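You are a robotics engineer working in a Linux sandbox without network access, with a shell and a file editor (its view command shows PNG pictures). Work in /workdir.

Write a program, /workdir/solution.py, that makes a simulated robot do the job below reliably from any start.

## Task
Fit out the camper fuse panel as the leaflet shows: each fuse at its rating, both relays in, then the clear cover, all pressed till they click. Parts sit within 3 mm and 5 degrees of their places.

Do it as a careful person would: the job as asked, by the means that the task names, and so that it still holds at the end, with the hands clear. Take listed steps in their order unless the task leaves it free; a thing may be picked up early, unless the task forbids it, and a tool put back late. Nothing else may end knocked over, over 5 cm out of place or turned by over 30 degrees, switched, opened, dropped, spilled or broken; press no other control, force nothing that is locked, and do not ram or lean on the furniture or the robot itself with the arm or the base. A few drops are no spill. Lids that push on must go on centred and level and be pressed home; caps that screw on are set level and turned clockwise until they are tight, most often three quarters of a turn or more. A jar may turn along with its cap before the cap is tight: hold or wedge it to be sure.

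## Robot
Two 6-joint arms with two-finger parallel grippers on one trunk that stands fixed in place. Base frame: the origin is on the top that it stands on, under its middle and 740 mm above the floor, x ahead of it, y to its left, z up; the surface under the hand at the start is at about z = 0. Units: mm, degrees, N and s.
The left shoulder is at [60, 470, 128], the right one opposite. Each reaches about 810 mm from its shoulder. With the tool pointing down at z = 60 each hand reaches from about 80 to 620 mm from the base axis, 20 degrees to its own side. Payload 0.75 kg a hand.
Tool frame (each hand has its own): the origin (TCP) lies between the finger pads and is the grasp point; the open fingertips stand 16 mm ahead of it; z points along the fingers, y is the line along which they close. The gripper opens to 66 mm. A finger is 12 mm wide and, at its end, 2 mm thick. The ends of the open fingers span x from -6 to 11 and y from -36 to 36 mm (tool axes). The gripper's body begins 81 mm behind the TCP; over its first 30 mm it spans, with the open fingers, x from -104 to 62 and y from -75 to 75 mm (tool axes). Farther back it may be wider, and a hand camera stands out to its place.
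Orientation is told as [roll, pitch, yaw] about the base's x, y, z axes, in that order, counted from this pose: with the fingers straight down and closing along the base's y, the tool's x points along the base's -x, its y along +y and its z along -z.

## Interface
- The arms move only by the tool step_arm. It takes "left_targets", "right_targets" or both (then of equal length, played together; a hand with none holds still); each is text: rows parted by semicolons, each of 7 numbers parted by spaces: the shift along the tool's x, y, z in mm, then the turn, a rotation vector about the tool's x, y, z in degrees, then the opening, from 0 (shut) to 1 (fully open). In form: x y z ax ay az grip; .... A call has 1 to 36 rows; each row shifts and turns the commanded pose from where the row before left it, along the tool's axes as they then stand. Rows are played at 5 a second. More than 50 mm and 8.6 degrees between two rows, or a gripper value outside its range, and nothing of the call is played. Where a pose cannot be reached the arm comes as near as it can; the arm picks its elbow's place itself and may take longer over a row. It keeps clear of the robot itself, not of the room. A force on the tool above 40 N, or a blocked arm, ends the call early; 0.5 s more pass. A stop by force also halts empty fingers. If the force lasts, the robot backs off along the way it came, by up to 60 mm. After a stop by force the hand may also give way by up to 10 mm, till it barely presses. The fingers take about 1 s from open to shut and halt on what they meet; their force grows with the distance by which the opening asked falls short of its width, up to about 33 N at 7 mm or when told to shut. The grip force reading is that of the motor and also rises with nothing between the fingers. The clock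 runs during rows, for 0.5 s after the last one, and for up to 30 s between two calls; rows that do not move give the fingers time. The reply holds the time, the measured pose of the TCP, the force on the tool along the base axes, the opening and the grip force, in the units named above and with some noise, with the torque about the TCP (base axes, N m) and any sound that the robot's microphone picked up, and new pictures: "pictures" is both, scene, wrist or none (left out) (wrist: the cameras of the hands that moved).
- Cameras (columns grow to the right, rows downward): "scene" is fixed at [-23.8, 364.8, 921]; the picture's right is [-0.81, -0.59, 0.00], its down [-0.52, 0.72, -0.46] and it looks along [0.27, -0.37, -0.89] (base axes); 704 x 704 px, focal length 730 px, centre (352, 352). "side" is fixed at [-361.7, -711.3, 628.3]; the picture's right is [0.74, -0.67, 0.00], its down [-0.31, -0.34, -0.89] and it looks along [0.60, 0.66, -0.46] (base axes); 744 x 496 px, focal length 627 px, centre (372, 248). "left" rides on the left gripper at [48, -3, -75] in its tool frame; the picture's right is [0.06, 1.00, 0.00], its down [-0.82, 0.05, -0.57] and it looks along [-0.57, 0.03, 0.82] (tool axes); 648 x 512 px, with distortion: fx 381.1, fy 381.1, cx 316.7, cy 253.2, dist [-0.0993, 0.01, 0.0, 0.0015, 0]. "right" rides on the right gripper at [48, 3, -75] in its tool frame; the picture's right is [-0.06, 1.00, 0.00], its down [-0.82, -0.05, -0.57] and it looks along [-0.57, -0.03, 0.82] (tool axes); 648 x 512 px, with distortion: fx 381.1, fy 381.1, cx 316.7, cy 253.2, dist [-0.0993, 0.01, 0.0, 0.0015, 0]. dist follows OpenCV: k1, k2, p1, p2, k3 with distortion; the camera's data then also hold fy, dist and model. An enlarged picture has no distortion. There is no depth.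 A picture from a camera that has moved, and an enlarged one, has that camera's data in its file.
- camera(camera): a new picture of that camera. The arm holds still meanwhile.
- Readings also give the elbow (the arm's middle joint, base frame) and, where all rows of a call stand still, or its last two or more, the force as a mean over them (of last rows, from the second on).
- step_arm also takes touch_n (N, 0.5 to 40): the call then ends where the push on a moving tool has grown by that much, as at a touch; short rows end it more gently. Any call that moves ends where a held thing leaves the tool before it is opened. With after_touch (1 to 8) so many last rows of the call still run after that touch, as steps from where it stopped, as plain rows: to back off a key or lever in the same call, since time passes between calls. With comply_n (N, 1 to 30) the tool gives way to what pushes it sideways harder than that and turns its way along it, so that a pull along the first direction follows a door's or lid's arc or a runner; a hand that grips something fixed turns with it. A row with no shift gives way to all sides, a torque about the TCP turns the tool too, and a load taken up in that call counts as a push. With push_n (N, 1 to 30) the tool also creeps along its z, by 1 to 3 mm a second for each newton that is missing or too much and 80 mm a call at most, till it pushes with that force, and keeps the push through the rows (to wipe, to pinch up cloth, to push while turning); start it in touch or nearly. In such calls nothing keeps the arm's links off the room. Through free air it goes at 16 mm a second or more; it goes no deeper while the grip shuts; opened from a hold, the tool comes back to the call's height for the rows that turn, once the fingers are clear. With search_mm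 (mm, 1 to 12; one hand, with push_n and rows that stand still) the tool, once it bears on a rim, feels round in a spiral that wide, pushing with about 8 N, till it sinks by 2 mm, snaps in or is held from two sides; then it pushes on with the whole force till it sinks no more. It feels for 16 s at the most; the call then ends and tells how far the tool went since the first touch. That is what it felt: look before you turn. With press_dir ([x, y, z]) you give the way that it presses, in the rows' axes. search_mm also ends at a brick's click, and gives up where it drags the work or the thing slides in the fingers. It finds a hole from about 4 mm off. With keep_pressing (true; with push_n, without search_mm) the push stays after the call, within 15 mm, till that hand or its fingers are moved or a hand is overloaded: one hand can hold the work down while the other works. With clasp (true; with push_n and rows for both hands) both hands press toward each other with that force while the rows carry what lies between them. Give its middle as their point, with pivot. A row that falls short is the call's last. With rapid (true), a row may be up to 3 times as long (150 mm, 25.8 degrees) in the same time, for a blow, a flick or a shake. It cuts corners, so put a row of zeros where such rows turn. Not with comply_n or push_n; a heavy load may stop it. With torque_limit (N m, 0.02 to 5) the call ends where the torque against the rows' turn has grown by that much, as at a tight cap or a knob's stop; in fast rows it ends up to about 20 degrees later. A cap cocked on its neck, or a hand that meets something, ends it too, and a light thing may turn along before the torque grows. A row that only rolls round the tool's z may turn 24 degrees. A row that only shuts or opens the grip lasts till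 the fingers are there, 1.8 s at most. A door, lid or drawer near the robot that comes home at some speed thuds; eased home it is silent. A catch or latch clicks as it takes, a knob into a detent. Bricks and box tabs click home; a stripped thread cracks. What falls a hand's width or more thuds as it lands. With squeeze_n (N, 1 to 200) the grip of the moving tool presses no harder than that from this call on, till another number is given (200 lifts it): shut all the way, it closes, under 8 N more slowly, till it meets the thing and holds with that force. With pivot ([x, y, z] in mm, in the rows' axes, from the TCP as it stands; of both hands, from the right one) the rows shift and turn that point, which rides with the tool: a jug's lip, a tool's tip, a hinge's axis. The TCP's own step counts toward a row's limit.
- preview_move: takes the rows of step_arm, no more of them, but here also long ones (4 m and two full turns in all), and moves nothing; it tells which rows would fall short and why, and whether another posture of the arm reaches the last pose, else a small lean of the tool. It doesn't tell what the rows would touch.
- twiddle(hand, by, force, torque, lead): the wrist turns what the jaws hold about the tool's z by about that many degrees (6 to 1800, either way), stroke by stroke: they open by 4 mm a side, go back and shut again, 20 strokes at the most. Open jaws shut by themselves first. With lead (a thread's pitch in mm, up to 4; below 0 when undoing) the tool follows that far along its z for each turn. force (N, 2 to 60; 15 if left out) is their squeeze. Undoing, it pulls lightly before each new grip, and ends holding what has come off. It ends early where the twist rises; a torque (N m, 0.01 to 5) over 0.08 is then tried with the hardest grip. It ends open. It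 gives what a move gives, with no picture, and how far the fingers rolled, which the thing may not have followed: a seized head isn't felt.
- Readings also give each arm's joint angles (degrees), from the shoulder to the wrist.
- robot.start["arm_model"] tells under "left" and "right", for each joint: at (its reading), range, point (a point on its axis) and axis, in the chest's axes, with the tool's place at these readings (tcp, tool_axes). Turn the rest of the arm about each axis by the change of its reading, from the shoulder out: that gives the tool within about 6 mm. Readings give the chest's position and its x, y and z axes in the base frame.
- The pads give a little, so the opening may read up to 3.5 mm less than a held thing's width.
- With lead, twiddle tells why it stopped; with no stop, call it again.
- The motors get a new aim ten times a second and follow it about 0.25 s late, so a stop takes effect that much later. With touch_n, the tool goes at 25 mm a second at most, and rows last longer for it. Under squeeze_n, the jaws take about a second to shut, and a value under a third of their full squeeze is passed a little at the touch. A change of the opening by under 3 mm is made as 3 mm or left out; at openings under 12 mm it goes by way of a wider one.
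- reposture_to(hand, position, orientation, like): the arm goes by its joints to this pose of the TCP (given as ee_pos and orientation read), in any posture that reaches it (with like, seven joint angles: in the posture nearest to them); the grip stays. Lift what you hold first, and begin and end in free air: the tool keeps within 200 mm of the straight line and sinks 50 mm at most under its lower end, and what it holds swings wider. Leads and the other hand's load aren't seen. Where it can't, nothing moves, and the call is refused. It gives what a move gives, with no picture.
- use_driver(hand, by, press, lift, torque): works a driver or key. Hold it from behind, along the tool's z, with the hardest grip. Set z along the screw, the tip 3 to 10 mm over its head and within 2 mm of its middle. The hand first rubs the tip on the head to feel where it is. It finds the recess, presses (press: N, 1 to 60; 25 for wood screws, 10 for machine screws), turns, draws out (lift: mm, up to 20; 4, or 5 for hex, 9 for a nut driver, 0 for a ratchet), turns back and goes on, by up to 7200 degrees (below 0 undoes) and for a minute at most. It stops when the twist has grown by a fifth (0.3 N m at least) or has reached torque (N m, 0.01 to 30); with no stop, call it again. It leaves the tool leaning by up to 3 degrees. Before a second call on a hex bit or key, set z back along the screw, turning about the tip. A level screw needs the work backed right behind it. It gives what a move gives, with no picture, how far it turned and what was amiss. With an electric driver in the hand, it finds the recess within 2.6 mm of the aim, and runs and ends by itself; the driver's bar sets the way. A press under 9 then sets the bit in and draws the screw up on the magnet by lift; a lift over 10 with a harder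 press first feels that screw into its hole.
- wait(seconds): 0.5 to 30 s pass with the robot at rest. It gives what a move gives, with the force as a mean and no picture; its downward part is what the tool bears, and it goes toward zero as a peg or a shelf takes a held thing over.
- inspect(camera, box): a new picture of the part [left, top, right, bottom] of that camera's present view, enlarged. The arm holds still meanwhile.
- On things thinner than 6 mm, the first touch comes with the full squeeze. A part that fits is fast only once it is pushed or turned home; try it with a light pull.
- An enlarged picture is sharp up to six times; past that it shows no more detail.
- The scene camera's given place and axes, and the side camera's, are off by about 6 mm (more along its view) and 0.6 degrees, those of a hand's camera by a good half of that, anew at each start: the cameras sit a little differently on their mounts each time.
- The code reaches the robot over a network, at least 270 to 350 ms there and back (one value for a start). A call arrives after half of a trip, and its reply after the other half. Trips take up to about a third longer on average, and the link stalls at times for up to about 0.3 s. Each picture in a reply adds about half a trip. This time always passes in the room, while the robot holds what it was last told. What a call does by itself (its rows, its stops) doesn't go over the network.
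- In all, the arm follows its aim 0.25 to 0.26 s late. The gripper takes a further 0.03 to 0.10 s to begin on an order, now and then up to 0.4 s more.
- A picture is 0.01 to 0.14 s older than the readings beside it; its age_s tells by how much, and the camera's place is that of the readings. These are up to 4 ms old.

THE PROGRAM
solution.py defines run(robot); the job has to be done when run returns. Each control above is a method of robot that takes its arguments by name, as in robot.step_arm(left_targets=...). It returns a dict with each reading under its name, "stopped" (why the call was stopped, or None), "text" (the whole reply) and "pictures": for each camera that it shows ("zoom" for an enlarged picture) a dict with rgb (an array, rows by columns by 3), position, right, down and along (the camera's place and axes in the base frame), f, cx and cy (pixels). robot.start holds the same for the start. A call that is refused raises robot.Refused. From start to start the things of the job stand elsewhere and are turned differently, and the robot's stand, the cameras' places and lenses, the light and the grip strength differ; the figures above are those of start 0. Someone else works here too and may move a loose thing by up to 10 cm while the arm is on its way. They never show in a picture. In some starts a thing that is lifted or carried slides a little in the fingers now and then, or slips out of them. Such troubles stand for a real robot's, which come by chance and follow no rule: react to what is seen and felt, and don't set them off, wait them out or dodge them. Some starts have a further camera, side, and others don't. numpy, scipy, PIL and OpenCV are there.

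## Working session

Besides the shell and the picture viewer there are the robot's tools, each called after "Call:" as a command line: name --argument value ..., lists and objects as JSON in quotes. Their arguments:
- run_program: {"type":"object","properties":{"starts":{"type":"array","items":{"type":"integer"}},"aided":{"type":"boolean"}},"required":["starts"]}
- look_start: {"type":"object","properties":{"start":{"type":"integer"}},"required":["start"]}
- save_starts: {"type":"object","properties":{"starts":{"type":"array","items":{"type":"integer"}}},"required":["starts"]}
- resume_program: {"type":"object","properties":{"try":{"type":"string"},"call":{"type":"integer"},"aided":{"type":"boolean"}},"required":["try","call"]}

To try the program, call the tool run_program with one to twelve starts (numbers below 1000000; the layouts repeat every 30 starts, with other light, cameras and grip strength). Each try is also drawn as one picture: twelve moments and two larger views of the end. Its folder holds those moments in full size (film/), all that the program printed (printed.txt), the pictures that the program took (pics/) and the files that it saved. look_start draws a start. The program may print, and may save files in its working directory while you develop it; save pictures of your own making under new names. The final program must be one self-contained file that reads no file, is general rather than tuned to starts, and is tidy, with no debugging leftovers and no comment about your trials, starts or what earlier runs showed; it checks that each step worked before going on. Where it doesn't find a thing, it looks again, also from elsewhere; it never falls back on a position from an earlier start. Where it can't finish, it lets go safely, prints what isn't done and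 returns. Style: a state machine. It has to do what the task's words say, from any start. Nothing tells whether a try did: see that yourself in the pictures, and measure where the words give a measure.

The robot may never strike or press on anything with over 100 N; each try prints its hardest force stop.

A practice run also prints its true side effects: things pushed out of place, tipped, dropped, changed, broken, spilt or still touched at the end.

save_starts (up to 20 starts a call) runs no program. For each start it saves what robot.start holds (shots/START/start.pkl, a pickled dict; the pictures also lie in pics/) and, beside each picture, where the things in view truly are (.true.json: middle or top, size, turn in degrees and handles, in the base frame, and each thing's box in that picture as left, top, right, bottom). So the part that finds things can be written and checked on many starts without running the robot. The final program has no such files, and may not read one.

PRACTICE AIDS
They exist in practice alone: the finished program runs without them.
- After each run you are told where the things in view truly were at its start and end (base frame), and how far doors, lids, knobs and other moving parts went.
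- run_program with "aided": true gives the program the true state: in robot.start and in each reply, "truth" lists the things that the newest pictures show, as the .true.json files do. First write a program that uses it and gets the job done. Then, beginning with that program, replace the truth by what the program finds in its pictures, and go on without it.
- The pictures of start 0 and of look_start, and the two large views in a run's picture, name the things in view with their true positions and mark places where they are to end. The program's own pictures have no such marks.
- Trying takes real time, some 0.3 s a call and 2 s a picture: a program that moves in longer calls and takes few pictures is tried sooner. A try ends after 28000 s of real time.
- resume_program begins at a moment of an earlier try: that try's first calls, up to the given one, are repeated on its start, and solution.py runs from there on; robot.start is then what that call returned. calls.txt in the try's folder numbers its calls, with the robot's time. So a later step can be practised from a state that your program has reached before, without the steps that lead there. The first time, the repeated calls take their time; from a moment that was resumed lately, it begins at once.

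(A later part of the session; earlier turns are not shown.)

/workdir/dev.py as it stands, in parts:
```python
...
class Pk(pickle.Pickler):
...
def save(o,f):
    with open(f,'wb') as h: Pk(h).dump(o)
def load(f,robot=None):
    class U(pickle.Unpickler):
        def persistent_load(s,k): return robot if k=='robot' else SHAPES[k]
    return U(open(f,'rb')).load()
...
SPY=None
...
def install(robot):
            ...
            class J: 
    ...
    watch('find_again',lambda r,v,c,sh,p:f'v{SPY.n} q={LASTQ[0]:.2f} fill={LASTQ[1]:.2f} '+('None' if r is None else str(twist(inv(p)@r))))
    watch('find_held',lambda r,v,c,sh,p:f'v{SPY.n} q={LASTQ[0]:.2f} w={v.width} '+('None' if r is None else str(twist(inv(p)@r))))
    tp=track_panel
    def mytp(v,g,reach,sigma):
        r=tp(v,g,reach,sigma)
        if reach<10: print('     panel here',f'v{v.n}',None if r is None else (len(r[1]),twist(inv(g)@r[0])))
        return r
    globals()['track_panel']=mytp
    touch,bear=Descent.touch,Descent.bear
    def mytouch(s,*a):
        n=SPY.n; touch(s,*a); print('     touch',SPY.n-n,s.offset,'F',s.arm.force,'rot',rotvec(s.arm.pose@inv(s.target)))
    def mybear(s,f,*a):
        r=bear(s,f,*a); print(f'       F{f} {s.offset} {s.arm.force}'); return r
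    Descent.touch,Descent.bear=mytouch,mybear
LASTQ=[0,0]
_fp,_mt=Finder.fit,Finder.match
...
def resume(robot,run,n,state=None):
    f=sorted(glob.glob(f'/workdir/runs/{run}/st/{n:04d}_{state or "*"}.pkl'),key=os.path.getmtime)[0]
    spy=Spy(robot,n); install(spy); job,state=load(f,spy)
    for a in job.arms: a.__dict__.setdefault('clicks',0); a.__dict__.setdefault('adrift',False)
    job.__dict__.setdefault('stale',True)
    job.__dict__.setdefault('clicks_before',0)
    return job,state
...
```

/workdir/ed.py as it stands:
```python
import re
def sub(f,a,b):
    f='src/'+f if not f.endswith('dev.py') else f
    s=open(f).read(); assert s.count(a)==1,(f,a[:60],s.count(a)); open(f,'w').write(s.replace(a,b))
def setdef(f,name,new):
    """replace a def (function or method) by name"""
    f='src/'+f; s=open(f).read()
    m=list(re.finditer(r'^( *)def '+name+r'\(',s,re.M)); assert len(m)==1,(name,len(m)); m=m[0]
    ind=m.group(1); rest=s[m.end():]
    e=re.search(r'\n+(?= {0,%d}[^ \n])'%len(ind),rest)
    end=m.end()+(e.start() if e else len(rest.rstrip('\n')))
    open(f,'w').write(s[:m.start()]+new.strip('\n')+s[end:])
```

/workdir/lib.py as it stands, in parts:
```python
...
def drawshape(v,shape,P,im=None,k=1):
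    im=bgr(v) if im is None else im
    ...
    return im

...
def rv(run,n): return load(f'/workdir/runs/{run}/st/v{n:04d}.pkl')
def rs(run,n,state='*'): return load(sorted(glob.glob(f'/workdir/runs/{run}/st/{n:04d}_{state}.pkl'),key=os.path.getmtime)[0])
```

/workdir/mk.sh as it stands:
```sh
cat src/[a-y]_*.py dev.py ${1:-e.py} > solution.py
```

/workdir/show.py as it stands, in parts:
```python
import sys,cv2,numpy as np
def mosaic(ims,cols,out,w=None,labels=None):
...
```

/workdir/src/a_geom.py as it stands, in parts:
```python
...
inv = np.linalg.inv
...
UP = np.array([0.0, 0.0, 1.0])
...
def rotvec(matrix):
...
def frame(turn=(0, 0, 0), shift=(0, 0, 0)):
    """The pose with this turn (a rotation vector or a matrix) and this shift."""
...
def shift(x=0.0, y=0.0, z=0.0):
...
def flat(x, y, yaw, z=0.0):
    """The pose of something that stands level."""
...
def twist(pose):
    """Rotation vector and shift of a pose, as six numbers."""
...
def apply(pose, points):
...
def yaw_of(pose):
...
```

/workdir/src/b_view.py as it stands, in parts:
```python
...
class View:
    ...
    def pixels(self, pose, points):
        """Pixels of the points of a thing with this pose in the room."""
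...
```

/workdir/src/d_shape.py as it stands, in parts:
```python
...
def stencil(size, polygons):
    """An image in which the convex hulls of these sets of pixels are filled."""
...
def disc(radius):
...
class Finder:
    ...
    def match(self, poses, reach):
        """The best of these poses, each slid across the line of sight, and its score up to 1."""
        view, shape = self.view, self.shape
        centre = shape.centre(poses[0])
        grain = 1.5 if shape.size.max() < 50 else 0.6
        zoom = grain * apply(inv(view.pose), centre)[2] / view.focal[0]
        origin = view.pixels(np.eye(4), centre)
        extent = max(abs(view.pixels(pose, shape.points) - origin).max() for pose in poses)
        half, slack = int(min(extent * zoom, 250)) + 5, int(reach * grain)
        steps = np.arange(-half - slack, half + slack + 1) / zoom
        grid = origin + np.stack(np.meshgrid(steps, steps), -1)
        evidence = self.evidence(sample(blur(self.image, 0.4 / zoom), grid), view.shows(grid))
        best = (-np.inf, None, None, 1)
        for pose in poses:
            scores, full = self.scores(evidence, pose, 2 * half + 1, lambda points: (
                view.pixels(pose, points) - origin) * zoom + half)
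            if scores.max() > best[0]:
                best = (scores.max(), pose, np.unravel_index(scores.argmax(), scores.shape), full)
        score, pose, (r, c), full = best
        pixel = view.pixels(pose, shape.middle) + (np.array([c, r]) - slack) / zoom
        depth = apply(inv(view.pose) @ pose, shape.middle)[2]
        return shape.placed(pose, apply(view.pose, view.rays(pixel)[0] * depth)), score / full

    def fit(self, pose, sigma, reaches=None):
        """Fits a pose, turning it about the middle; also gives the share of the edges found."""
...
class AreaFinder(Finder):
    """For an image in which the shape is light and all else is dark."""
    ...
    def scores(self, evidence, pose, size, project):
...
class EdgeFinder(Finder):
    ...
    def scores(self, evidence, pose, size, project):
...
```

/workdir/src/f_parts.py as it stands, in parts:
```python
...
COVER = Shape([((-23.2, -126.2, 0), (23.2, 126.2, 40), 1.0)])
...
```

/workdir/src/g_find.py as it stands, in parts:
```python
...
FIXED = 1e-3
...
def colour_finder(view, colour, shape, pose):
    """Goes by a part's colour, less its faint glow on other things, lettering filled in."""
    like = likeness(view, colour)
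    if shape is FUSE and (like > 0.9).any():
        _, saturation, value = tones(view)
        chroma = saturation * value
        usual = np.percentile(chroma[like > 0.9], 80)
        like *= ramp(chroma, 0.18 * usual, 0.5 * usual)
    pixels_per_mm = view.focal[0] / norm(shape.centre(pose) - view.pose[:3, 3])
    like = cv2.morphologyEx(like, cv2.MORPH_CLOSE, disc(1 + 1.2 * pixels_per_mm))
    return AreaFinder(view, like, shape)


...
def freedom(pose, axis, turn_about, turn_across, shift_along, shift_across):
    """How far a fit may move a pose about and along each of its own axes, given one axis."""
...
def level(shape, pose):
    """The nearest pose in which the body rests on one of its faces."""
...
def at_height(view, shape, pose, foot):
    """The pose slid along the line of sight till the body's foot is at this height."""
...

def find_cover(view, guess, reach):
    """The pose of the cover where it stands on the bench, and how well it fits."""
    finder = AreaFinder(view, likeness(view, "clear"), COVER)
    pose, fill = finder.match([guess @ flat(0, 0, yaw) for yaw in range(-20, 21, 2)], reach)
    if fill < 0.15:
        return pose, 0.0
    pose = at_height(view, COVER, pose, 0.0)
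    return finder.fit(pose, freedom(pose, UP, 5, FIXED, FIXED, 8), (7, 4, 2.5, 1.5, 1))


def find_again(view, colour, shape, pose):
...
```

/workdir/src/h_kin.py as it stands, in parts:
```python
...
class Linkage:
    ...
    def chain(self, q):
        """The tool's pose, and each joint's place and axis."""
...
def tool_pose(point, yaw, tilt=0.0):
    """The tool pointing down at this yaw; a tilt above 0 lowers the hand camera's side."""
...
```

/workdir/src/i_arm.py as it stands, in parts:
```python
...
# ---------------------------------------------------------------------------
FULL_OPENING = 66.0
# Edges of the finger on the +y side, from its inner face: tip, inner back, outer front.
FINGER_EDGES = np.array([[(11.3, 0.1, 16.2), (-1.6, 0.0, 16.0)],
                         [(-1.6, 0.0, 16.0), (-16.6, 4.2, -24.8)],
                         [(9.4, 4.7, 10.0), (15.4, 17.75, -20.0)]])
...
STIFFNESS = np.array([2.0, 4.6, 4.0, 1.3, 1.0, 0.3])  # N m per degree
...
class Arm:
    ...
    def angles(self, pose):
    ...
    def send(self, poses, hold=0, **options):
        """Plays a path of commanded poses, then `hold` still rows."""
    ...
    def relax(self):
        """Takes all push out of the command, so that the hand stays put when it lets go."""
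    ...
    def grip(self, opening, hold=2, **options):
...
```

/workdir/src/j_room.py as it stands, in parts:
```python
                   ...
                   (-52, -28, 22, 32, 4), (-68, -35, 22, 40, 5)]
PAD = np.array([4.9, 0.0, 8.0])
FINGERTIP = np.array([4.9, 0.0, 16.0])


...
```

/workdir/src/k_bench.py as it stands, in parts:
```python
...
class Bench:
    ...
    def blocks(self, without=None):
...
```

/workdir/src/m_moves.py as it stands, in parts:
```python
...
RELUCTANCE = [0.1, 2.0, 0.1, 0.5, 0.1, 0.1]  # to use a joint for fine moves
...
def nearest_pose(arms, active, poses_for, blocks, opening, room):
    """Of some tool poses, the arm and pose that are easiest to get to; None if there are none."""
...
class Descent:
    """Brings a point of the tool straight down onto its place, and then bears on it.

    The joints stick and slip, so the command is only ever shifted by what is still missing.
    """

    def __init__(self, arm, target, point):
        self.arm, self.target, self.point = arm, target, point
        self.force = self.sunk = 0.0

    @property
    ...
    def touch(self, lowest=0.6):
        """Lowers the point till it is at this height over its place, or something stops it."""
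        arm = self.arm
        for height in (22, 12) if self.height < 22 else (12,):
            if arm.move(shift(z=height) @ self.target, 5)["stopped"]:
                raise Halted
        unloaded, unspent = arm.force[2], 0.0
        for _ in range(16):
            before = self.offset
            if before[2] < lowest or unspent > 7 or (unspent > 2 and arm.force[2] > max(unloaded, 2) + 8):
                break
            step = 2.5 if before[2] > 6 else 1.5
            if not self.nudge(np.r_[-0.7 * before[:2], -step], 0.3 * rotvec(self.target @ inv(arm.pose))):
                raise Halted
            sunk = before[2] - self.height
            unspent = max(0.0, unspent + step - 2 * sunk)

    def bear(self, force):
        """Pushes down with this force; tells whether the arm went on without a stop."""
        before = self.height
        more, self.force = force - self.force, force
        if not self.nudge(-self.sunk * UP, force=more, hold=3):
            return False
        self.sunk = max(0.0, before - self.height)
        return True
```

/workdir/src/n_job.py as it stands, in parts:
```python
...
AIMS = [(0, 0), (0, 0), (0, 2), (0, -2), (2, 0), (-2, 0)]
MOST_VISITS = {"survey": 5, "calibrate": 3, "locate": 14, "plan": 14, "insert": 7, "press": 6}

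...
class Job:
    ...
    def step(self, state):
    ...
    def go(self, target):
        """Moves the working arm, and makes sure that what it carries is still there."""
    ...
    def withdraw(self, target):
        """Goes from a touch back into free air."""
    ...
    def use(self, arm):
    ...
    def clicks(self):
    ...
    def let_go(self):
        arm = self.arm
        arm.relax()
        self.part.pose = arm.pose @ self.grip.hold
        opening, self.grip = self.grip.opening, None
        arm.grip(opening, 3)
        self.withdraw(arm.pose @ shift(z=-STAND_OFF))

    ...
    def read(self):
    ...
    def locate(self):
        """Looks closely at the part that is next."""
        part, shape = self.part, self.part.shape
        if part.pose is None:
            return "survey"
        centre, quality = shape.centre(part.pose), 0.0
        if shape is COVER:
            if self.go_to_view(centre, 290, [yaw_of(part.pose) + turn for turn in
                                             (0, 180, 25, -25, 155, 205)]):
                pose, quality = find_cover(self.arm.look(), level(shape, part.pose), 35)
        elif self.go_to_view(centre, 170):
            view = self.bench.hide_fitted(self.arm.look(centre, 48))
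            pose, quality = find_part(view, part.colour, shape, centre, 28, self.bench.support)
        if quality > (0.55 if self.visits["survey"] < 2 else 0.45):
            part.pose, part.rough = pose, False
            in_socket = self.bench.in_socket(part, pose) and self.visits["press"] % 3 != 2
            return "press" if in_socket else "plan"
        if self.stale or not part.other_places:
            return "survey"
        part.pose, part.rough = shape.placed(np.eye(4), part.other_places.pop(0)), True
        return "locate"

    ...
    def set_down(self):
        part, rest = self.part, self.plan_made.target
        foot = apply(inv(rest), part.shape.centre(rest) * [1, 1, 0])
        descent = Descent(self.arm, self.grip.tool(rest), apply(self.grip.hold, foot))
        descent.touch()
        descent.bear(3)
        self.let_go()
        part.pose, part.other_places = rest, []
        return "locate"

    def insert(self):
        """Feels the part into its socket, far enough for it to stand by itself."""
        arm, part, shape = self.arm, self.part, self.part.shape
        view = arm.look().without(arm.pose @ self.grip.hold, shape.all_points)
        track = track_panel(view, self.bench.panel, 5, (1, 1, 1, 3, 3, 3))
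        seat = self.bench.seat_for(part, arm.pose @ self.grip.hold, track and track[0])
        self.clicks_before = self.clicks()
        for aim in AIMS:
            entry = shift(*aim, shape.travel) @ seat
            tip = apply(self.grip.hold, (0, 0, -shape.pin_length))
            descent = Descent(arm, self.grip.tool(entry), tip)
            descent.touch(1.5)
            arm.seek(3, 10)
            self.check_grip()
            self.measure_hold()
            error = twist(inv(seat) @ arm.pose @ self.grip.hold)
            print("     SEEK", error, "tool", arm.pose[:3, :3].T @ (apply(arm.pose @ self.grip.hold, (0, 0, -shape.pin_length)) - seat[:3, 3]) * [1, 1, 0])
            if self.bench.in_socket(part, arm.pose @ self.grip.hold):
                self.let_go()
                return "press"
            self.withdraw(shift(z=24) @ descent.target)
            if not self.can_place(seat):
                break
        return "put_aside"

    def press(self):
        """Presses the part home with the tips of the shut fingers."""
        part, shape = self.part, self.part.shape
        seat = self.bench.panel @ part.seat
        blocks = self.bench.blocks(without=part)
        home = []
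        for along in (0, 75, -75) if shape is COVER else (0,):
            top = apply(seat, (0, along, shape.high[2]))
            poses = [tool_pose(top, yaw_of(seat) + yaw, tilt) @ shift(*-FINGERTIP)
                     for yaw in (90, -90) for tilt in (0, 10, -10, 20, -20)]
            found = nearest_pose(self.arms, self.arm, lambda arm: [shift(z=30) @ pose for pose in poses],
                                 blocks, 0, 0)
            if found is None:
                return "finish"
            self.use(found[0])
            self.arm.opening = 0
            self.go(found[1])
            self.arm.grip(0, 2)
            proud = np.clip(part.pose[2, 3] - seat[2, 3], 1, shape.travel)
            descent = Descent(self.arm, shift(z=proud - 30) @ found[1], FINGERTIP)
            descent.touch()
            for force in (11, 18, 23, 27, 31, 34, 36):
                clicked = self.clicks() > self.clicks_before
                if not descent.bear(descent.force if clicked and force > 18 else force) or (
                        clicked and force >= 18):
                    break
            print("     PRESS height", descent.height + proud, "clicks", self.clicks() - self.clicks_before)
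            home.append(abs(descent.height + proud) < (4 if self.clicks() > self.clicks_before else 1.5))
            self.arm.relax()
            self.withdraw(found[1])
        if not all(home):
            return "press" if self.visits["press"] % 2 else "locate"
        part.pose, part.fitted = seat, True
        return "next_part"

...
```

View /workdir/v/a.png

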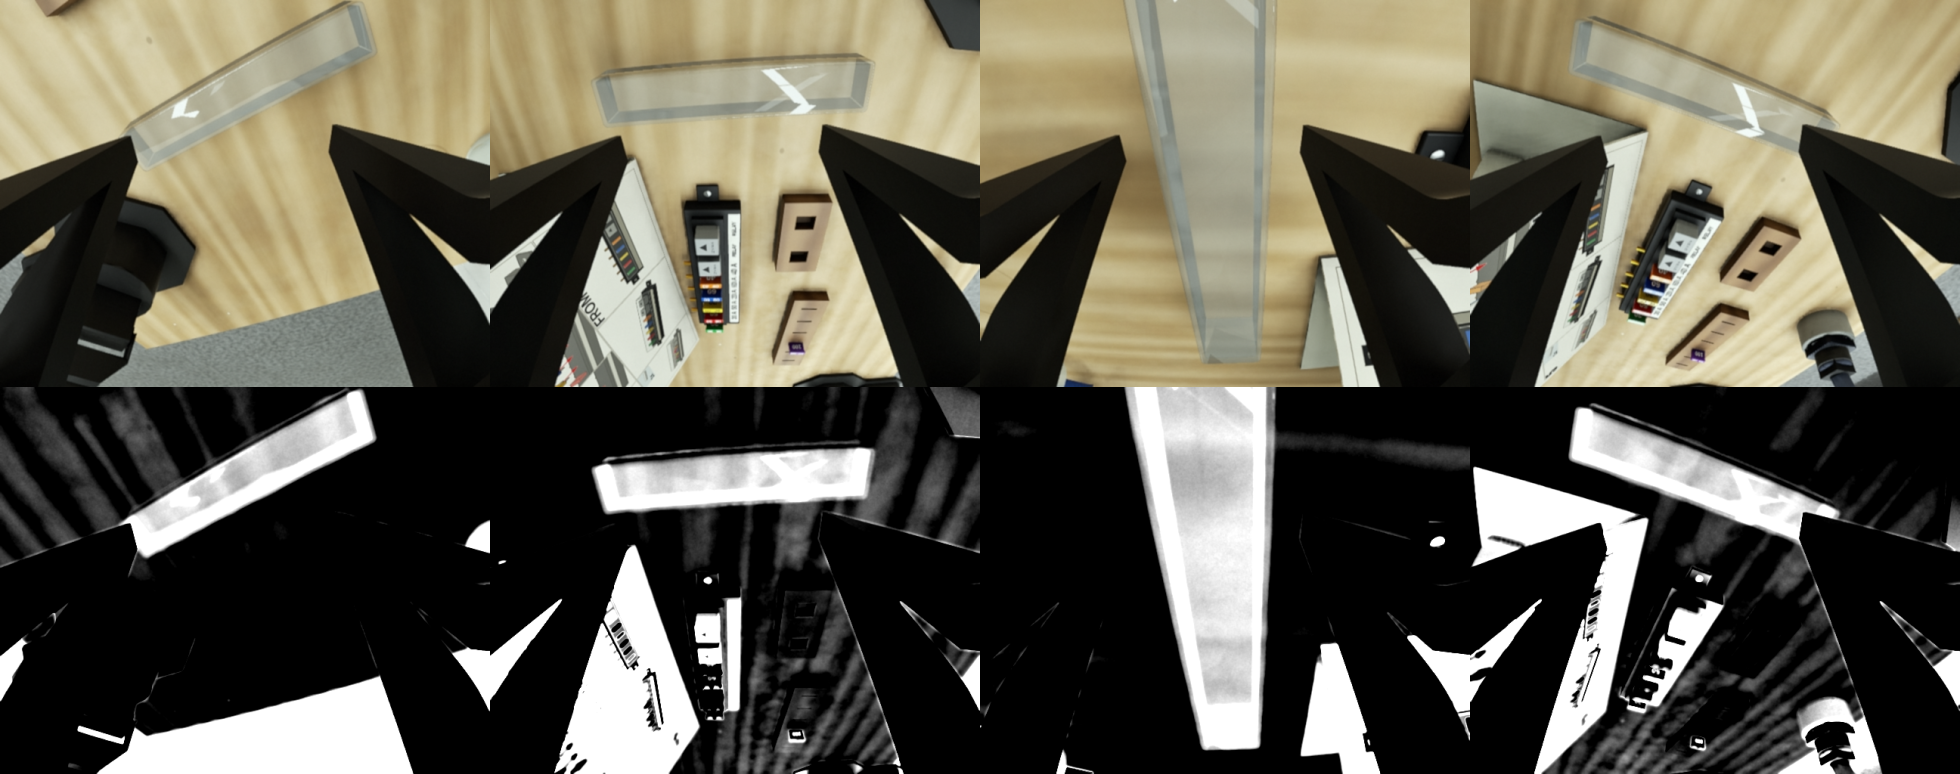

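```bash
cd /workdir; python - <<'E'
from ed import *
setdef('i_arm.py','relax','''
    def push(self, force, point=PAD, aside=(0, 0, 0)):
        """Shifts the command till the motors do nothing but push down at a point of the tool."""
        tool, places, axes = self.linkage.chain(self.q)
        present = (np.cross(axes, tool[:3, 3] - places) @ self.force / 1000
                   + axes @ self.reply[self.side + "_moment"])
        wanted = np.cross(axes, apply(tool, point) - places) @ (force * UP - aside) / 1000
        turns = (present - wanted) / STIFFNESS
        return self.send([self.linkage.pose(self.angles(self.command) + turns)], 2)
''')
s=open('src/m_moves.py').read(); a=s.index('\n    def bear('); open('src/m_moves.py','w').write(s[:a])
sub('m_moves.py','''        self.force = self.sunk = 0.0
''','')
sub('m_moves.py','"""Brings a point of the tool straight down onto its place, and then bears on it.','"""Brings a point of the tool straight down onto its place.')
setdef('m_moves.py','nudge','''
    def nudge(self, way, turn):
        """Shifts the command so as to move the point this way and turn the tool by this much."""
        arm = self.arm
        tool, places, axes = arm.linkage.chain(arm.q)
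        levers = np.cross(axes, apply(tool, self.point) - places)
        motion = np.vstack([np.radians(levers.T), 0.5 * axes.T, np.diag(RELUCTANCE)])
        turns = np.linalg.lstsq(motion, np.r_[way, 0.5 * turn, np.zeros(6)], rcond=None)[0]
        if arm.send([arm.linkage.pose(arm.angles(arm.command) + turns)], 1)["stopped"]:
            raise Halted
''')
sub('m_moves.py','''            if not self.nudge(np.r_[-0.7 * before[:2], -step], 0.3 * rotvec(self.target @ inv(arm.pose))):
                raise Halted
''','''            self.nudge(np.r_[-0.7 * before[:2], -step], 0.3 * rotvec(self.target @ inv(arm.pose)))
''')
sub('n_job.py','''        arm.relax()
        self.part.pose''','''        arm.push(2)
        self.part.pose''')
sub('n_job.py','''        descent.bear(3)
''','''        self.arm.push(7)
''')
setdef('n_job.py','press','''
    def press(self):
        """Presses the part home with the tips of the shut fingers."""
        part, shape = self.part, self.part.shape
        seat = self.bench.panel @ part.seat
        along = (0, 70, -70)[(self.visits["press"] - 1) % 3] if shape is COVER else 0
        poses = [tool_pose(apply(seat, (0, along, shape.high[2] + 30)), yaw_of(seat) + yaw, tilt)
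                 @ shift(*-FINGERTIP) for yaw in (90, -90) for tilt in (0, 10, -10, 20, -20)]
        found = nearest_pose(self.arms, self.arm, lambda arm: poses, self.bench.blocks(without=part), 0, 0)
        if found is None:
            return "finish"
        arm, above = found
        self.use(arm)
        arm.opening = 0
        self.go(above)
        arm.grip(0, 2)
        proud = np.clip(part.pose[2, 3] - seat[2, 3], 1, shape.travel)
        descent = Descent(arm, shift(z=proud - 30) @ above, FINGERTIP)
        descent.touch()
        for force, sway in PRESSES:
            clicked = self.clicks() > self.clicks_before
            if arm.push(22 if clicked else force, FINGERTIP, seat[:3, 1] * sway * (not clicked))["stopped"] or clicked:
                break
        height, clicked = descent.height + proud, self.clicks() > self.clicks_before
        print("     PRESS height", height, "clicks", self.clicks() - self.clicks_before)
        arm.push(0)
        self.withdraw(above)
        if abs(height) < (2 if clicked else 0.8):
            part.pose, part.fitted = seat, True
            return "next_part"
        part.pose = shift(z=height) @ seat
        return "press" if self.visits["press"] % 3 else "locate"
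''')
sub('n_job.py','MOST_VISITS =','''PRESSES = [(12, 0), (18, 0), (23, 0), (27, 3), (30, -3), (33, 3), (35, -3), (36, 0), (36, 0)]
MOST_VISITS =''')
sub('n_job.py','self.visits["press"] % 3 != 2','self.visits["press"] % 6 != 3')
sub('n_job.py','"press": 6}','"press": 9}')
sub('dev.py','''    touch,bear=Descent.touch,Descent.bear
''','''    touch,push=Descent.touch,Arm.push
''')
sub('dev.py','''n=SPY.n; touch(s,*a);''','''n=SPY.n; LASTQ[2]=s; touch(s,*a);''')
sub('dev.py','LASTQ=[0,0]','LASTQ=[0,0,None]')
sub('dev.py','''    def mybear(s,f,*a):
        r=bear(s,f,*a); print(f'       F{f} {s.offset} {s.arm.force}'); return r
    Descent.touch,Descent.bear=mytouch,mybear''','''    def mypush(s,f,*a):
        r=push(s,f,*a); tool,places,axes=s.linkage.chain(s.q)
        print(f'       {"F" if f>7 else "f"}{f} {LASTQ[2].offset} {s.force} tau',-(np.cross(axes,tool[:3,3]-places)@s.force/1000+axes@s.reply[s.side+"_moment"])); return r
    Descent.touch,Arm.push=mytouch,mypush''')
sub('n_job.py','''"tool", arm.pose[:3, :3].T @ (apply(arm.pose @ self.grip.hold, (0, 0, -shape.pin_length)) - seat[:3, 3]) * [1, 1, 0])''','''"tip", apply(arm.pose @ self.grip.hold, (0, 0, -shape.pin_length)) - seat[:3, 3])''')
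# cover
sub('d_shape.py','''            if scores.max() > best[0]:
                best = (scores.max(), pose, np.unravel_index(scores.argmax(), scores.shape), full)''','''            at = np.unravel_index(scores.argmax(), scores.shape)
            if scores[at] > best[0]:
                best = (scores[at], pose, at, full)''')
sub('g_find.py','''    like = cv2.morphologyEx(like, cv2.MORPH_CLOSE, disc(1 + 1.2 * pixels_per_mm))
    return AreaFinder(view, like, shape)''','''    gap = 5 if shape is COVER else 1 + 1.2 * pixels_per_mm
    return AreaFinder(view, cv2.morphologyEx(like, cv2.MORPH_CLOSE, disc(gap)), shape)''')
setdef('g_find.py','find_cover','''
def find_cover(view, guess, reach):
    """The pose of the cover where it stands on the bench, and how well it fits."""
    finder = colour_finder(view, "clear", COVER, guess)
    pose = finder.match([guess @ flat(0, 0, yaw) for yaw in range(-20, 21, 2)], reach)[0]
    pose = at_height(view, COVER, pose, 0.0)
    pose, quality = finder.fit(pose, freedom(pose, UP, 5, FIXED, 1, 8), (7, 4, 2.5, 1.5, 1))
    inside = (stencil(view.size, [view.pixels(pose, COVER.points)]) > 0) & (view.hidden == 0)
    return pose, (quality + 2 * finder.image[inside].sum() / (inside.sum() + 1) - 1) / 2
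''')
E
cat > t28.py <<'E'
from lib import *
R='024_start15'; ims=[]
for n,m,st in ((469,467,'locate'),(491,488,'locate'),(513,510,'locate'),(537,535,'pick'),(539,537,'locate'),(563,561,'pick'),(569,567,'locate'),(591,588,'locate')):
    v=rv(R,n); j=rs(R,m,st)[0]; P,q=find_cover(v,level(COVER,j.part.pose),35 if st=='locate' else 12); print(n,round(q,2),round(LASTQ[0],2),twist(P)); ims.append(drawshape(v,COVER,P))
mosaic(ims,4,'v/a.png',490)
E
python t28.py
cat > e.py <<'E'
def run(robot):
    job,state=resume(robot,'024_start15',203,'press'); job.visits['press']=1; print(job.step('press'))
E
sh mk.sh; python -c "import solution"
```

```text
Traceback (most recent call last):
  File "/workdir/t28.py", line 1, in <module>
    from lib import *
  File "/workdir/lib.py", line 2, in <module>
    for _f in sorted(glob.glob('/workdir/src/[a-y]_*.py')): exec(compile(open(_f).read(),_f,'exec'))
                                                            ~~~~^^^^^^^^^^^^^^^^^^^^^^^^^^^^^^^^^^^^
  File "/workdir/src/i_arm.py", line 23, in <module>
    class Arm:
  File "/workdir/src/i_arm.py", line 188, in Arm
    def push(self, force, point=PAD, aside=(0, 0, 0)):
                                ^^^
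NameError: name 'PAD' is not defined
Traceback (most recent call last):
  File "<string>", line 1, in <module>
    import solution
  File "/workdir/solution.py", line 946, in <module>
    class Arm:
  File "/workdir/solution.py", line 1111, in Arm
    def push(self, force, point=PAD, aside=(0, 0, 0)):
                                ^^^
NameError: name 'PAD' is not defined
```

View /workdir/v/a.png

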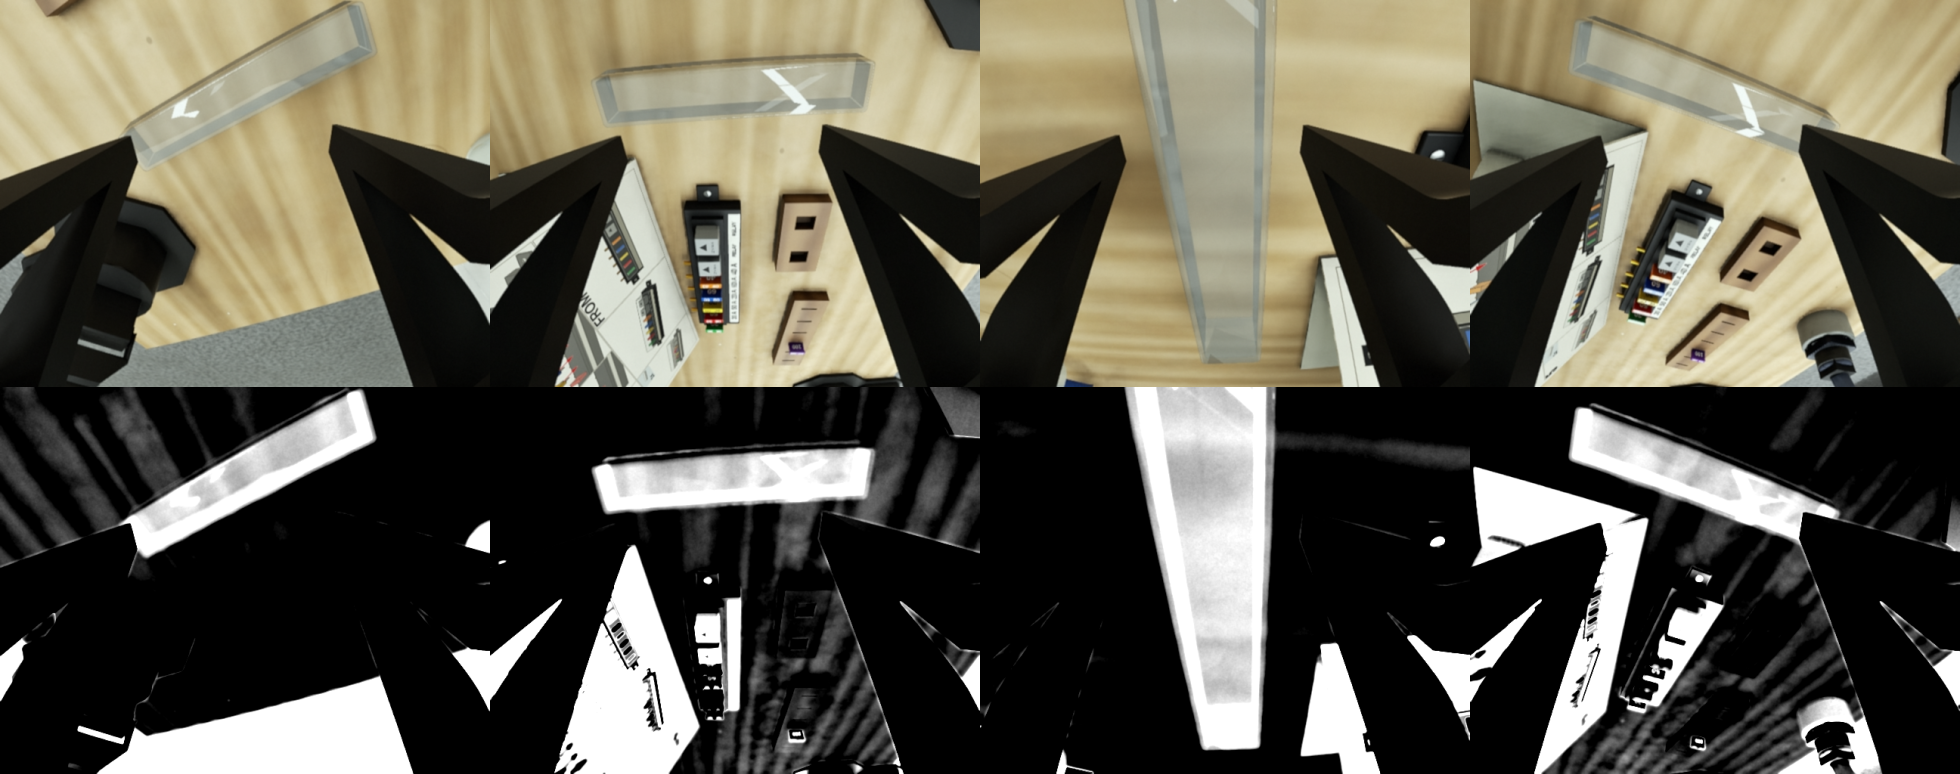

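Call:
resume_program --try "024_start15" --call 203 --aided true

```text
start 15: the program crashed; ended at 410 s after 0 calls; force stops 1, the hardest at 40 N; side effects: none; picture: runs/025_start15/film.png
truly, at the start (base frame, mm): blue blade fuse middle [199.0, 241.0, 24.0], turned -93.0 degrees; yellow blade fuse middle [196.0, 202.0, 24.0], turned -93.0 degrees; orange blade fuse middle [192.0, 122.0, 24.0], turned -93.0 degrees; green blade fuse middle [190.0, 82.0, 24.0], turned -93.0 degrees; red blade fuse middle [188.0, 42.0, 24.0], turned -93.0 degrees; cube relay middle [155.0, -101.0, 14.0], turned 162.0 degrees; cube relay middle [276.0, 9.0, 14.0], turned -93.0 degrees; clear fuse cover middle [319.0, -329.0, 20.0], turned 3.0 degrees; leaflet middle [506.0, -26.0, 133.0], turned -84.0 degrees; relay holder middle [225.0, -125.0, 10.0], turned -90.0 degrees; purple blade fuse middle [194.0, 162.0, 24.0], turned -93.0 degrees; fuse holder middle [193.0, 142.0, 10.0], turned -93.0 degrees
truly, at the end (base frame, mm): blue blade fuse middle [350.0, -40.0, 40.0], turned -90.0 degrees; yellow blade fuse middle [350.0, -9.0, 35.0], turned -90.0 degrees; orange blade fuse middle [193.0, 121.0, 24.0], turned -93.0 degrees; green blade fuse middle [350.0, 53.0, 34.0], turned -90.0 degrees; red blade fuse middle [350.0, 22.0, 34.0], turned 90.0 degrees; cube relay middle [155.0, -101.0, 14.0], turned 162.0 degrees; cube relay middle [276.0, 9.0, 14.0], turned -93.0 degrees; clear fuse cover middle [319.0, -329.0, 20.0], turned 3.0 degrees; leaflet middle [506.0, -26.0, 133.0], turned -84.0 degrees; relay holder middle [225.0, -125.0, 10.0], turned -90.0 degrees; fuse holder middle [194.0, 141.0, 10.0], turned -93.0 degrees; purple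 blade fuse middle [196.0, 160.0, 24.0], turned -93.0 degrees; safety goggles middle [620.0, -550.0, 37.0], turned -76.0 degrees
Traceback (most recent call last):
  File "solution.py", line 946, in <module>
    class Arm:
  File "solution.py", line 1111, in Arm
    def push(self, force, point=PAD, aside=(0, 0, 0)):
                                ^^^
NameError: name 'PAD' is not defined
```

```bash
cd /workdir; python - <<'E'
from ed import *
sub('j_room.py','''PAD = np.array([4.9, 0.0, 8.0])
FINGERTIP = np.array([4.9, 0.0, 16.0])
''','')
sub('i_arm.py','''FULL_OPENING = 66.0
''','''FULL_OPENING = 66.0
PAD = np.array([4.9, 0.0, 8.0])
FINGERTIP = np.array([4.9, 0.0, 16.0])
''')
E
python t28.py; sh mk.sh; python -c "import solution"
```

```text
469 0.7 0.77 [   0.      0.     93.56  319.84 -324.45   -7.25]
491 0.73 0.85 [   0.     -0.     93.36  318.26 -322.37   -1.98]
513 0.73 0.85 [   0.     -0.     93.33  318.04 -322.07   -1.95]
537 0.73 0.83 [   0.      0.     93.83  287.27 -316.92   -2.66]
539 0.52 0.69 [   0.      0.     93.67  359.9  -311.     -3.86]
563 0.86 0.92 [  -0.     -0.     93.78  387.19 -309.61   -2.29]
569 0.7 0.84 [   0.      0.     93.72  389.81 -308.76   -3.51]
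591 0.72 0.83 [   0.     -0.     93.72  389.13 -308.97   -2.36]
```

View /workdir/v/a.png

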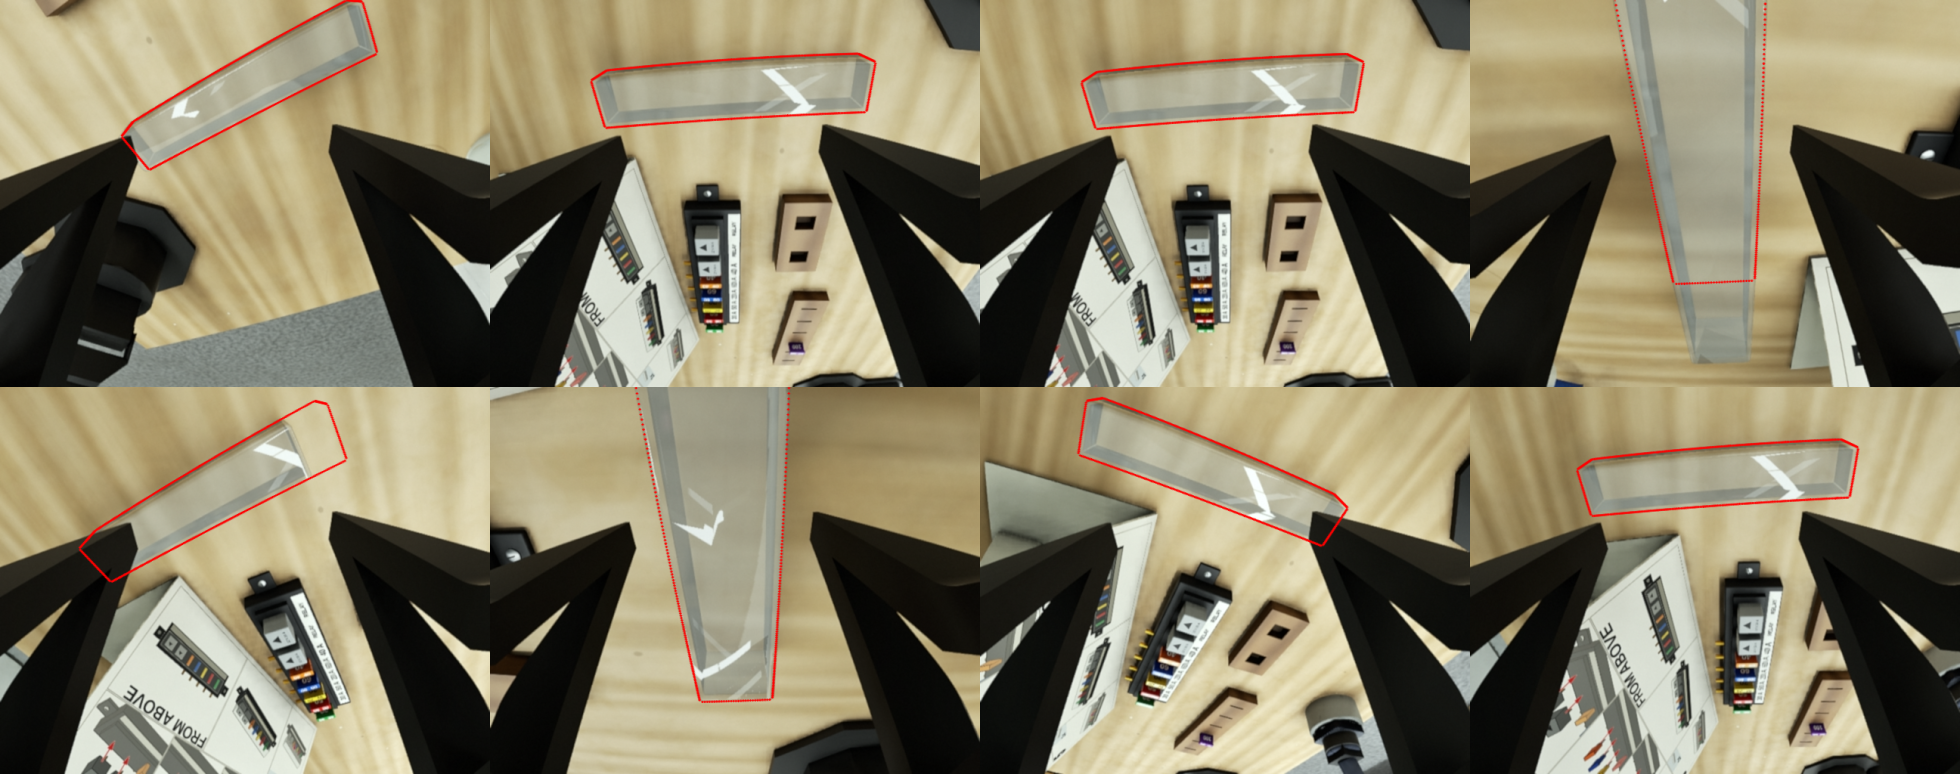

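Call:
resume_program --try "024_start15" --call 203 --aided true

```text
start 15: the program ran to its end; ended at 432 s after 15 calls; force stops 0; side effects: none; picture: runs/026_start15/film.png
truly, at the start (base frame, mm): blue blade fuse middle [199.0, 241.0, 24.0], turned -93.0 degrees; yellow blade fuse middle [196.0, 202.0, 24.0], turned -93.0 degrees; orange blade fuse middle [192.0, 122.0, 24.0], turned -93.0 degrees; green blade fuse middle [190.0, 82.0, 24.0], turned -93.0 degrees; red blade fuse middle [188.0, 42.0, 24.0], turned -93.0 degrees; cube relay middle [155.0, -101.0, 14.0], turned 162.0 degrees; cube relay middle [276.0, 9.0, 14.0], turned -93.0 degrees; clear fuse cover middle [319.0, -329.0, 20.0], turned 3.0 degrees; leaflet middle [506.0, -26.0, 133.0], turned -84.0 degrees; relay holder middle [225.0, -125.0, 10.0], turned -90.0 degrees; purple blade fuse middle [194.0, 162.0, 24.0], turned -93.0 degrees; fuse holder middle [193.0, 142.0, 10.0], turned -93.0 degrees
truly, at the end (base frame, mm): blue blade fuse middle [350.0, -40.0, 35.0], turned -90.0 degrees; yellow blade fuse middle [350.0, -9.0, 35.0], turned -90.0 degrees; orange blade fuse middle [193.0, 121.0, 24.0], turned -93.0 degrees; green blade fuse middle [350.0, 53.0, 34.0], turned -90.0 degrees; red blade fuse middle [350.0, 22.0, 34.0], turned 90.0 degrees; cube relay middle [155.0, -101.0, 14.0], turned 162.0 degrees; cube relay middle [276.0, 9.0, 14.0], turned -93.0 degrees; clear fuse cover middle [319.0, -329.0, 20.0], turned 3.0 degrees; leaflet middle [506.0, -26.0, 133.0], turned -84.0 degrees; relay holder middle [225.0, -125.0, 10.0], turned -90.0 degrees; fuse holder middle [194.0, 141.0, 10.0], turned -93.0 degrees; purple blade fuse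 middle [196.0, 160.0, 24.0], turned -93.0 degrees; safety goggles middle [620.0, -550.0, 37.0], turned -76.0 degrees
[203] t=0 press 60 A fuse left
     touch 5 [-1.16 -0.05  0.24] F [ 1.7 -1.7  6.5] rot [ 0.08  0.12 -0.4 ]
       F12 [ 0.16  0.22 -0.51] [-2.4  2.   9.6] tau [-0.57  5.67  2.77 -0.48  0.01 -0.02]
       F18 [ 0.05  1.73 -1.5 ] [ 2.6 -3.3 15.7] tau [ 0.4   9.62  6.53 -0.38  1.7   0.02]
       F23 [ 0.3   1.63 -3.3 ] [  6.1 -11.5  24.3] tau [-0.34 14.49 10.87 -0.83  3.11  0.07]
       F27 [ 0.47 -0.73 -4.06] [-1.4  0.  28.1] tau [-0.76 15.83  8.78 -1.09  0.42 -0.03]
   !! 215 step ['heard: snap']
       F30 [-0.37 -0.79 -5.16] [ 2.8 -1.  27.2] tau [ 1.04 15.75  9.48 -0.35  1.29  0.08]
       F22 [-0.46 -0.59 -5.25] [-7.2  8.7 21. ] tau [-1.13 11.44  4.24 -0.85 -1.57 -0.03]
     PRESS height 0.8891844148394661 clicks 1
       f0 [-3.15  2.33 -5.23] [-7.8 13.3 -2.5] tau [-0.12 -2.01 -4.21  0.32 -2.83  0.04]
next_part
```

```bash
cd /workdir; cat > e.py <<'E'
def run(robot):
    job,state=resume(robot,'024_start15',203,'press'); job.visits['press']=1
    def mypush(arm,force,*a):
        if force==12:
            rng=np.random.default_rng(0); D=[]
            for f in (12,20,26,30):
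                r=arm.send([],8,push_n=f,comply_n=1.5); print('   pn',f,LASTQ[2].offset,arm.force,r['left_moment'],'rot',rotvec(arm.pose@inv(LASTQ[2].target)),r['t'])
                if job.clicks()>job.clicks_before: break
            arm.adrift=True; aim=arm.command
            arm.send([shift(z=0.7*i)@aim for i in range(1,9)],touch_n=.5); arm.command=frame(aim[:3,:3],arm.reply['left_ee_pos'])
        return {'stopped':True}
    Arm.push=mypush
    print(job.step('press'))
    arm=job.arm; rng=np.random.default_rng(0); D=[]; c=arm.q+(arm.lag[1]+arm.lag[-1])/2; print(arm.lag)
    for i in range(30):
        arm.send([arm.linkage.pose(c+rng.uniform(-1,1,6)*[.3,.8,.5,.4,.6,.5])],2)
        D.append((arm.q,arm.angles(arm.command),arm.force,arm.reply['left_moment']))
    save((D,arm.linkage),'d.pkl')
E
sh mk.sh; python -c "import solution"
```

```text
(no output)
```

Call:
resume_program --try "024_start15" --call 203 --aided true

```text
start 15: the program ran to its end; ended at 477 s after 44 calls; force stops 1, the hardest at 40 N; side effects: none; picture: runs/027_start15/film.png
truly, at the start (base frame, mm): blue blade fuse middle [199.0, 241.0, 24.0], turned -93.0 degrees; yellow blade fuse middle [196.0, 202.0, 24.0], turned -93.0 degrees; orange blade fuse middle [192.0, 122.0, 24.0], turned -93.0 degrees; green blade fuse middle [190.0, 82.0, 24.0], turned -93.0 degrees; red blade fuse middle [188.0, 42.0, 24.0], turned -93.0 degrees; cube relay middle [155.0, -101.0, 14.0], turned 162.0 degrees; cube relay middle [276.0, 9.0, 14.0], turned -93.0 degrees; clear fuse cover middle [319.0, -329.0, 20.0], turned 3.0 degrees; leaflet middle [506.0, -26.0, 133.0], turned -84.0 degrees; relay holder middle [225.0, -125.0, 10.0], turned -90.0 degrees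; purple blade fuse middle [194.0, 162.0, 24.0], turned -93.0 degrees; fuse holder middle [193.0, 142.0, 10.0], turned -93.0 degrees
truly, at the end (base frame, mm): blue blade fuse middle [350.0, -40.0, 35.0], turned -90.0 degrees; yellow blade fuse middle [350.0, -9.0, 35.0], turned -90.0 degrees; orange blade fuse middle [193.0, 121.0, 24.0], turned -93.0 degrees; green blade fuse middle [350.0, 53.0, 34.0], turned -90.0 degrees; red blade fuse middle [350.0, 22.0, 34.0], turned 90.0 degrees; cube relay middle [155.0, -101.0, 14.0], turned 162.0 degrees; cube relay middle [276.0, 9.0, 14.0], turned -93.0 degrees; clear fuse cover middle [319.0, -329.0, 20.0], turned 3.0 degrees; leaflet middle [506.0, -26.0, 133.0], turned -84.0 degrees; relay holder middle [225.0, -125.0, 10.0], turned -90.0 degrees; fuse holder middle [194.0, 141.0, 10.0], turned -93.0 degrees; purple blade fuse middle [196.0, 160.0, 24.0], turned -93.0 degrees; safety goggles middle [620.0, -550.0, 37.0], turned -76.0 degrees
[203] t=0 press 60 A fuse left
     touch 5 [-1.14 -0.99  0.33] F [  7.8 -11.3   9.1] rot [-0.03  0.11 -0.3 ]
   pn 12 [-0.9  -2.35  0.11] [ 0.7  3.  16.6] [0.48, 0.23, -0.08] rot [-0.53  0.   -0.32] 422.4
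   pn 20 [-0.65 -2.47 -0.05] [-4.1 12.1 24.3] [0.63, 0.41, -0.12] rot [-0.83 -0.3  -0.2 ] 424.8
   !! 213 step ['stopped in row 3 (left hand): the force on the tool passed its limit at 40 N (the readings are from ']
   pn 26 [-0.35 -3.81  0.81] [ 1.1 -0.8  0.9] [-0.11, -0.11, 0.03] rot [-0.53 -0.61 -0.09] 426.2
   !! 214 step ['heard: snap']
   pn 30 [  2.54 -18.26 -13.27] [-8.4 15.7 16.1] [0.36, 0.18, -0.06] rot [-2.93 -1.93 -0.24] 428.7
   !! 215 step ['stopped in row 3 (left hand): the force on the tool changed by as much as was asked; the commanded p']
     PRESS height -6.720468429278188 clicks 1
press
{1: array([ 0.12,  0.69,  0.64,  0.08,  0.41, -0.04]), -1: array([-0.24, -0.29, -0.52, -0.07, -0.21, -0.08])}
```

```bash
cd /workdir; cat > t29.py <<'E'
from lib import *
D,L=load(sorted(glob.glob('runs/*/d.pkl'))[-1])
X=np.array([c-q for q,c,F,M in D]); W=np.array([np.r_[F,M] for q,c,F,M in D]); q=D[0][0]; print(q)
tool,places,axes=L.chain(q); J=np.c_[np.cross(axes,tool[:3,3]-places)/1000,axes]
T=-W@J.T
for i in range(10): print(X[i],W[i],T[i])
A=np.c_[X,np.ones(len(X))]; B=np.linalg.lstsq(A,T,rcond=None)[0]; print(B.T); print((A@B-T).std(0))
E
python t29.py
```

```text
[ 57.13  41.68  52.66   9.2   76.26 148.63]
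[ 0.05 -0.48 -0.52 -0.22  0.32  0.18] [ 0.6  -1.8   2.   -0.14 -0.02  0.05] [-0.17  1.34  1.19 -0.22  0.56 -0.04]
[-0.   -0.49 -0.33  0.06  0.15 -0.14] [ 3.4  -4.2   3.5   0.19  0.08 -0.03] [0.47 1.99 2.13 0.03 0.97 0.  ]
[ 0.1  -1.55 -0.22 -0.19 -0.13  0.24] [-6.3   9.4  -3.5  -0.3  -0.13  0.06] [-0.4  -2.06 -3.3   0.04 -2.01 -0.02]
[-0.13 -0.95 -0.55 -0.29 -0.4   0.32] [-8.2  11.6  -2.4   0.13  0.07 -0.02] [-0.8  -1.99 -4.03  0.01 -3.03 -0.  ]
[ 0.06 -0.93 -0.48  0.31  0.31 -0.02] [ 2.6  -2.9   1.8   0.   -0.08  0.  ] [0.47 1.21 1.48 0.12 0.86 0.02]
[ 0.06 -1.   -0.07  0.08 -0.31 -0.15] [-8.3  12.2  -3.2  -0.17 -0.13  0.08] [-0.58 -2.11 -4.05  0.08 -2.79 -0.04]
[-0.1  -0.26 -0.44 -0.14  0.21 -0.04] [-1.4   2.4   1.3  -0.17 -0.06  0.02] [ 0.01  0.83  0.   -0.05 -0.33  0.  ]
[-0.01 -1.12 -1.04 -0.01 -0.22  0.17] [-4.4   7.2  -2.9   0.15  0.04 -0.02] [-0.16 -2.09 -2.94  0.2  -1.9   0.  ]
[-0.18 -0.38 -0.82 -0.1   0.43  0.13] [-3.    3.2   0.7  -0.23 -0.13  0.06] [-0.52  0.53 -0.44 -0.18 -0.56 -0.02]
[-0.   -1.44 -0.93  0.08 -0.19  0.2 ] [-2.7   5.2  -3.    0.02 -0.07  0.  ] [ 0.14 -1.9  -2.24  0.28 -1.22  0.01]
[[ 0.56 -0.19 -0.06  0.63  0.89 -0.53 -0.31]
 [-3.4   0.12  1.24  1.    4.66 -1.78  0.3 ]
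 [-5.33 -1.62  1.12  0.91  8.17 -3.17 -2.16]
 [ 0.57  0.06 -0.1   0.31 -0.32  0.07  0.06]
 [-3.2  -1.63  0.54  0.16  5.64 -2.21 -2.18]
 [-0.05  0.01 -0.01  0.06 -0.01  0.04 -0.  ]]
[0.28 0.87 1.52 0.09 0.97 0.02]
```

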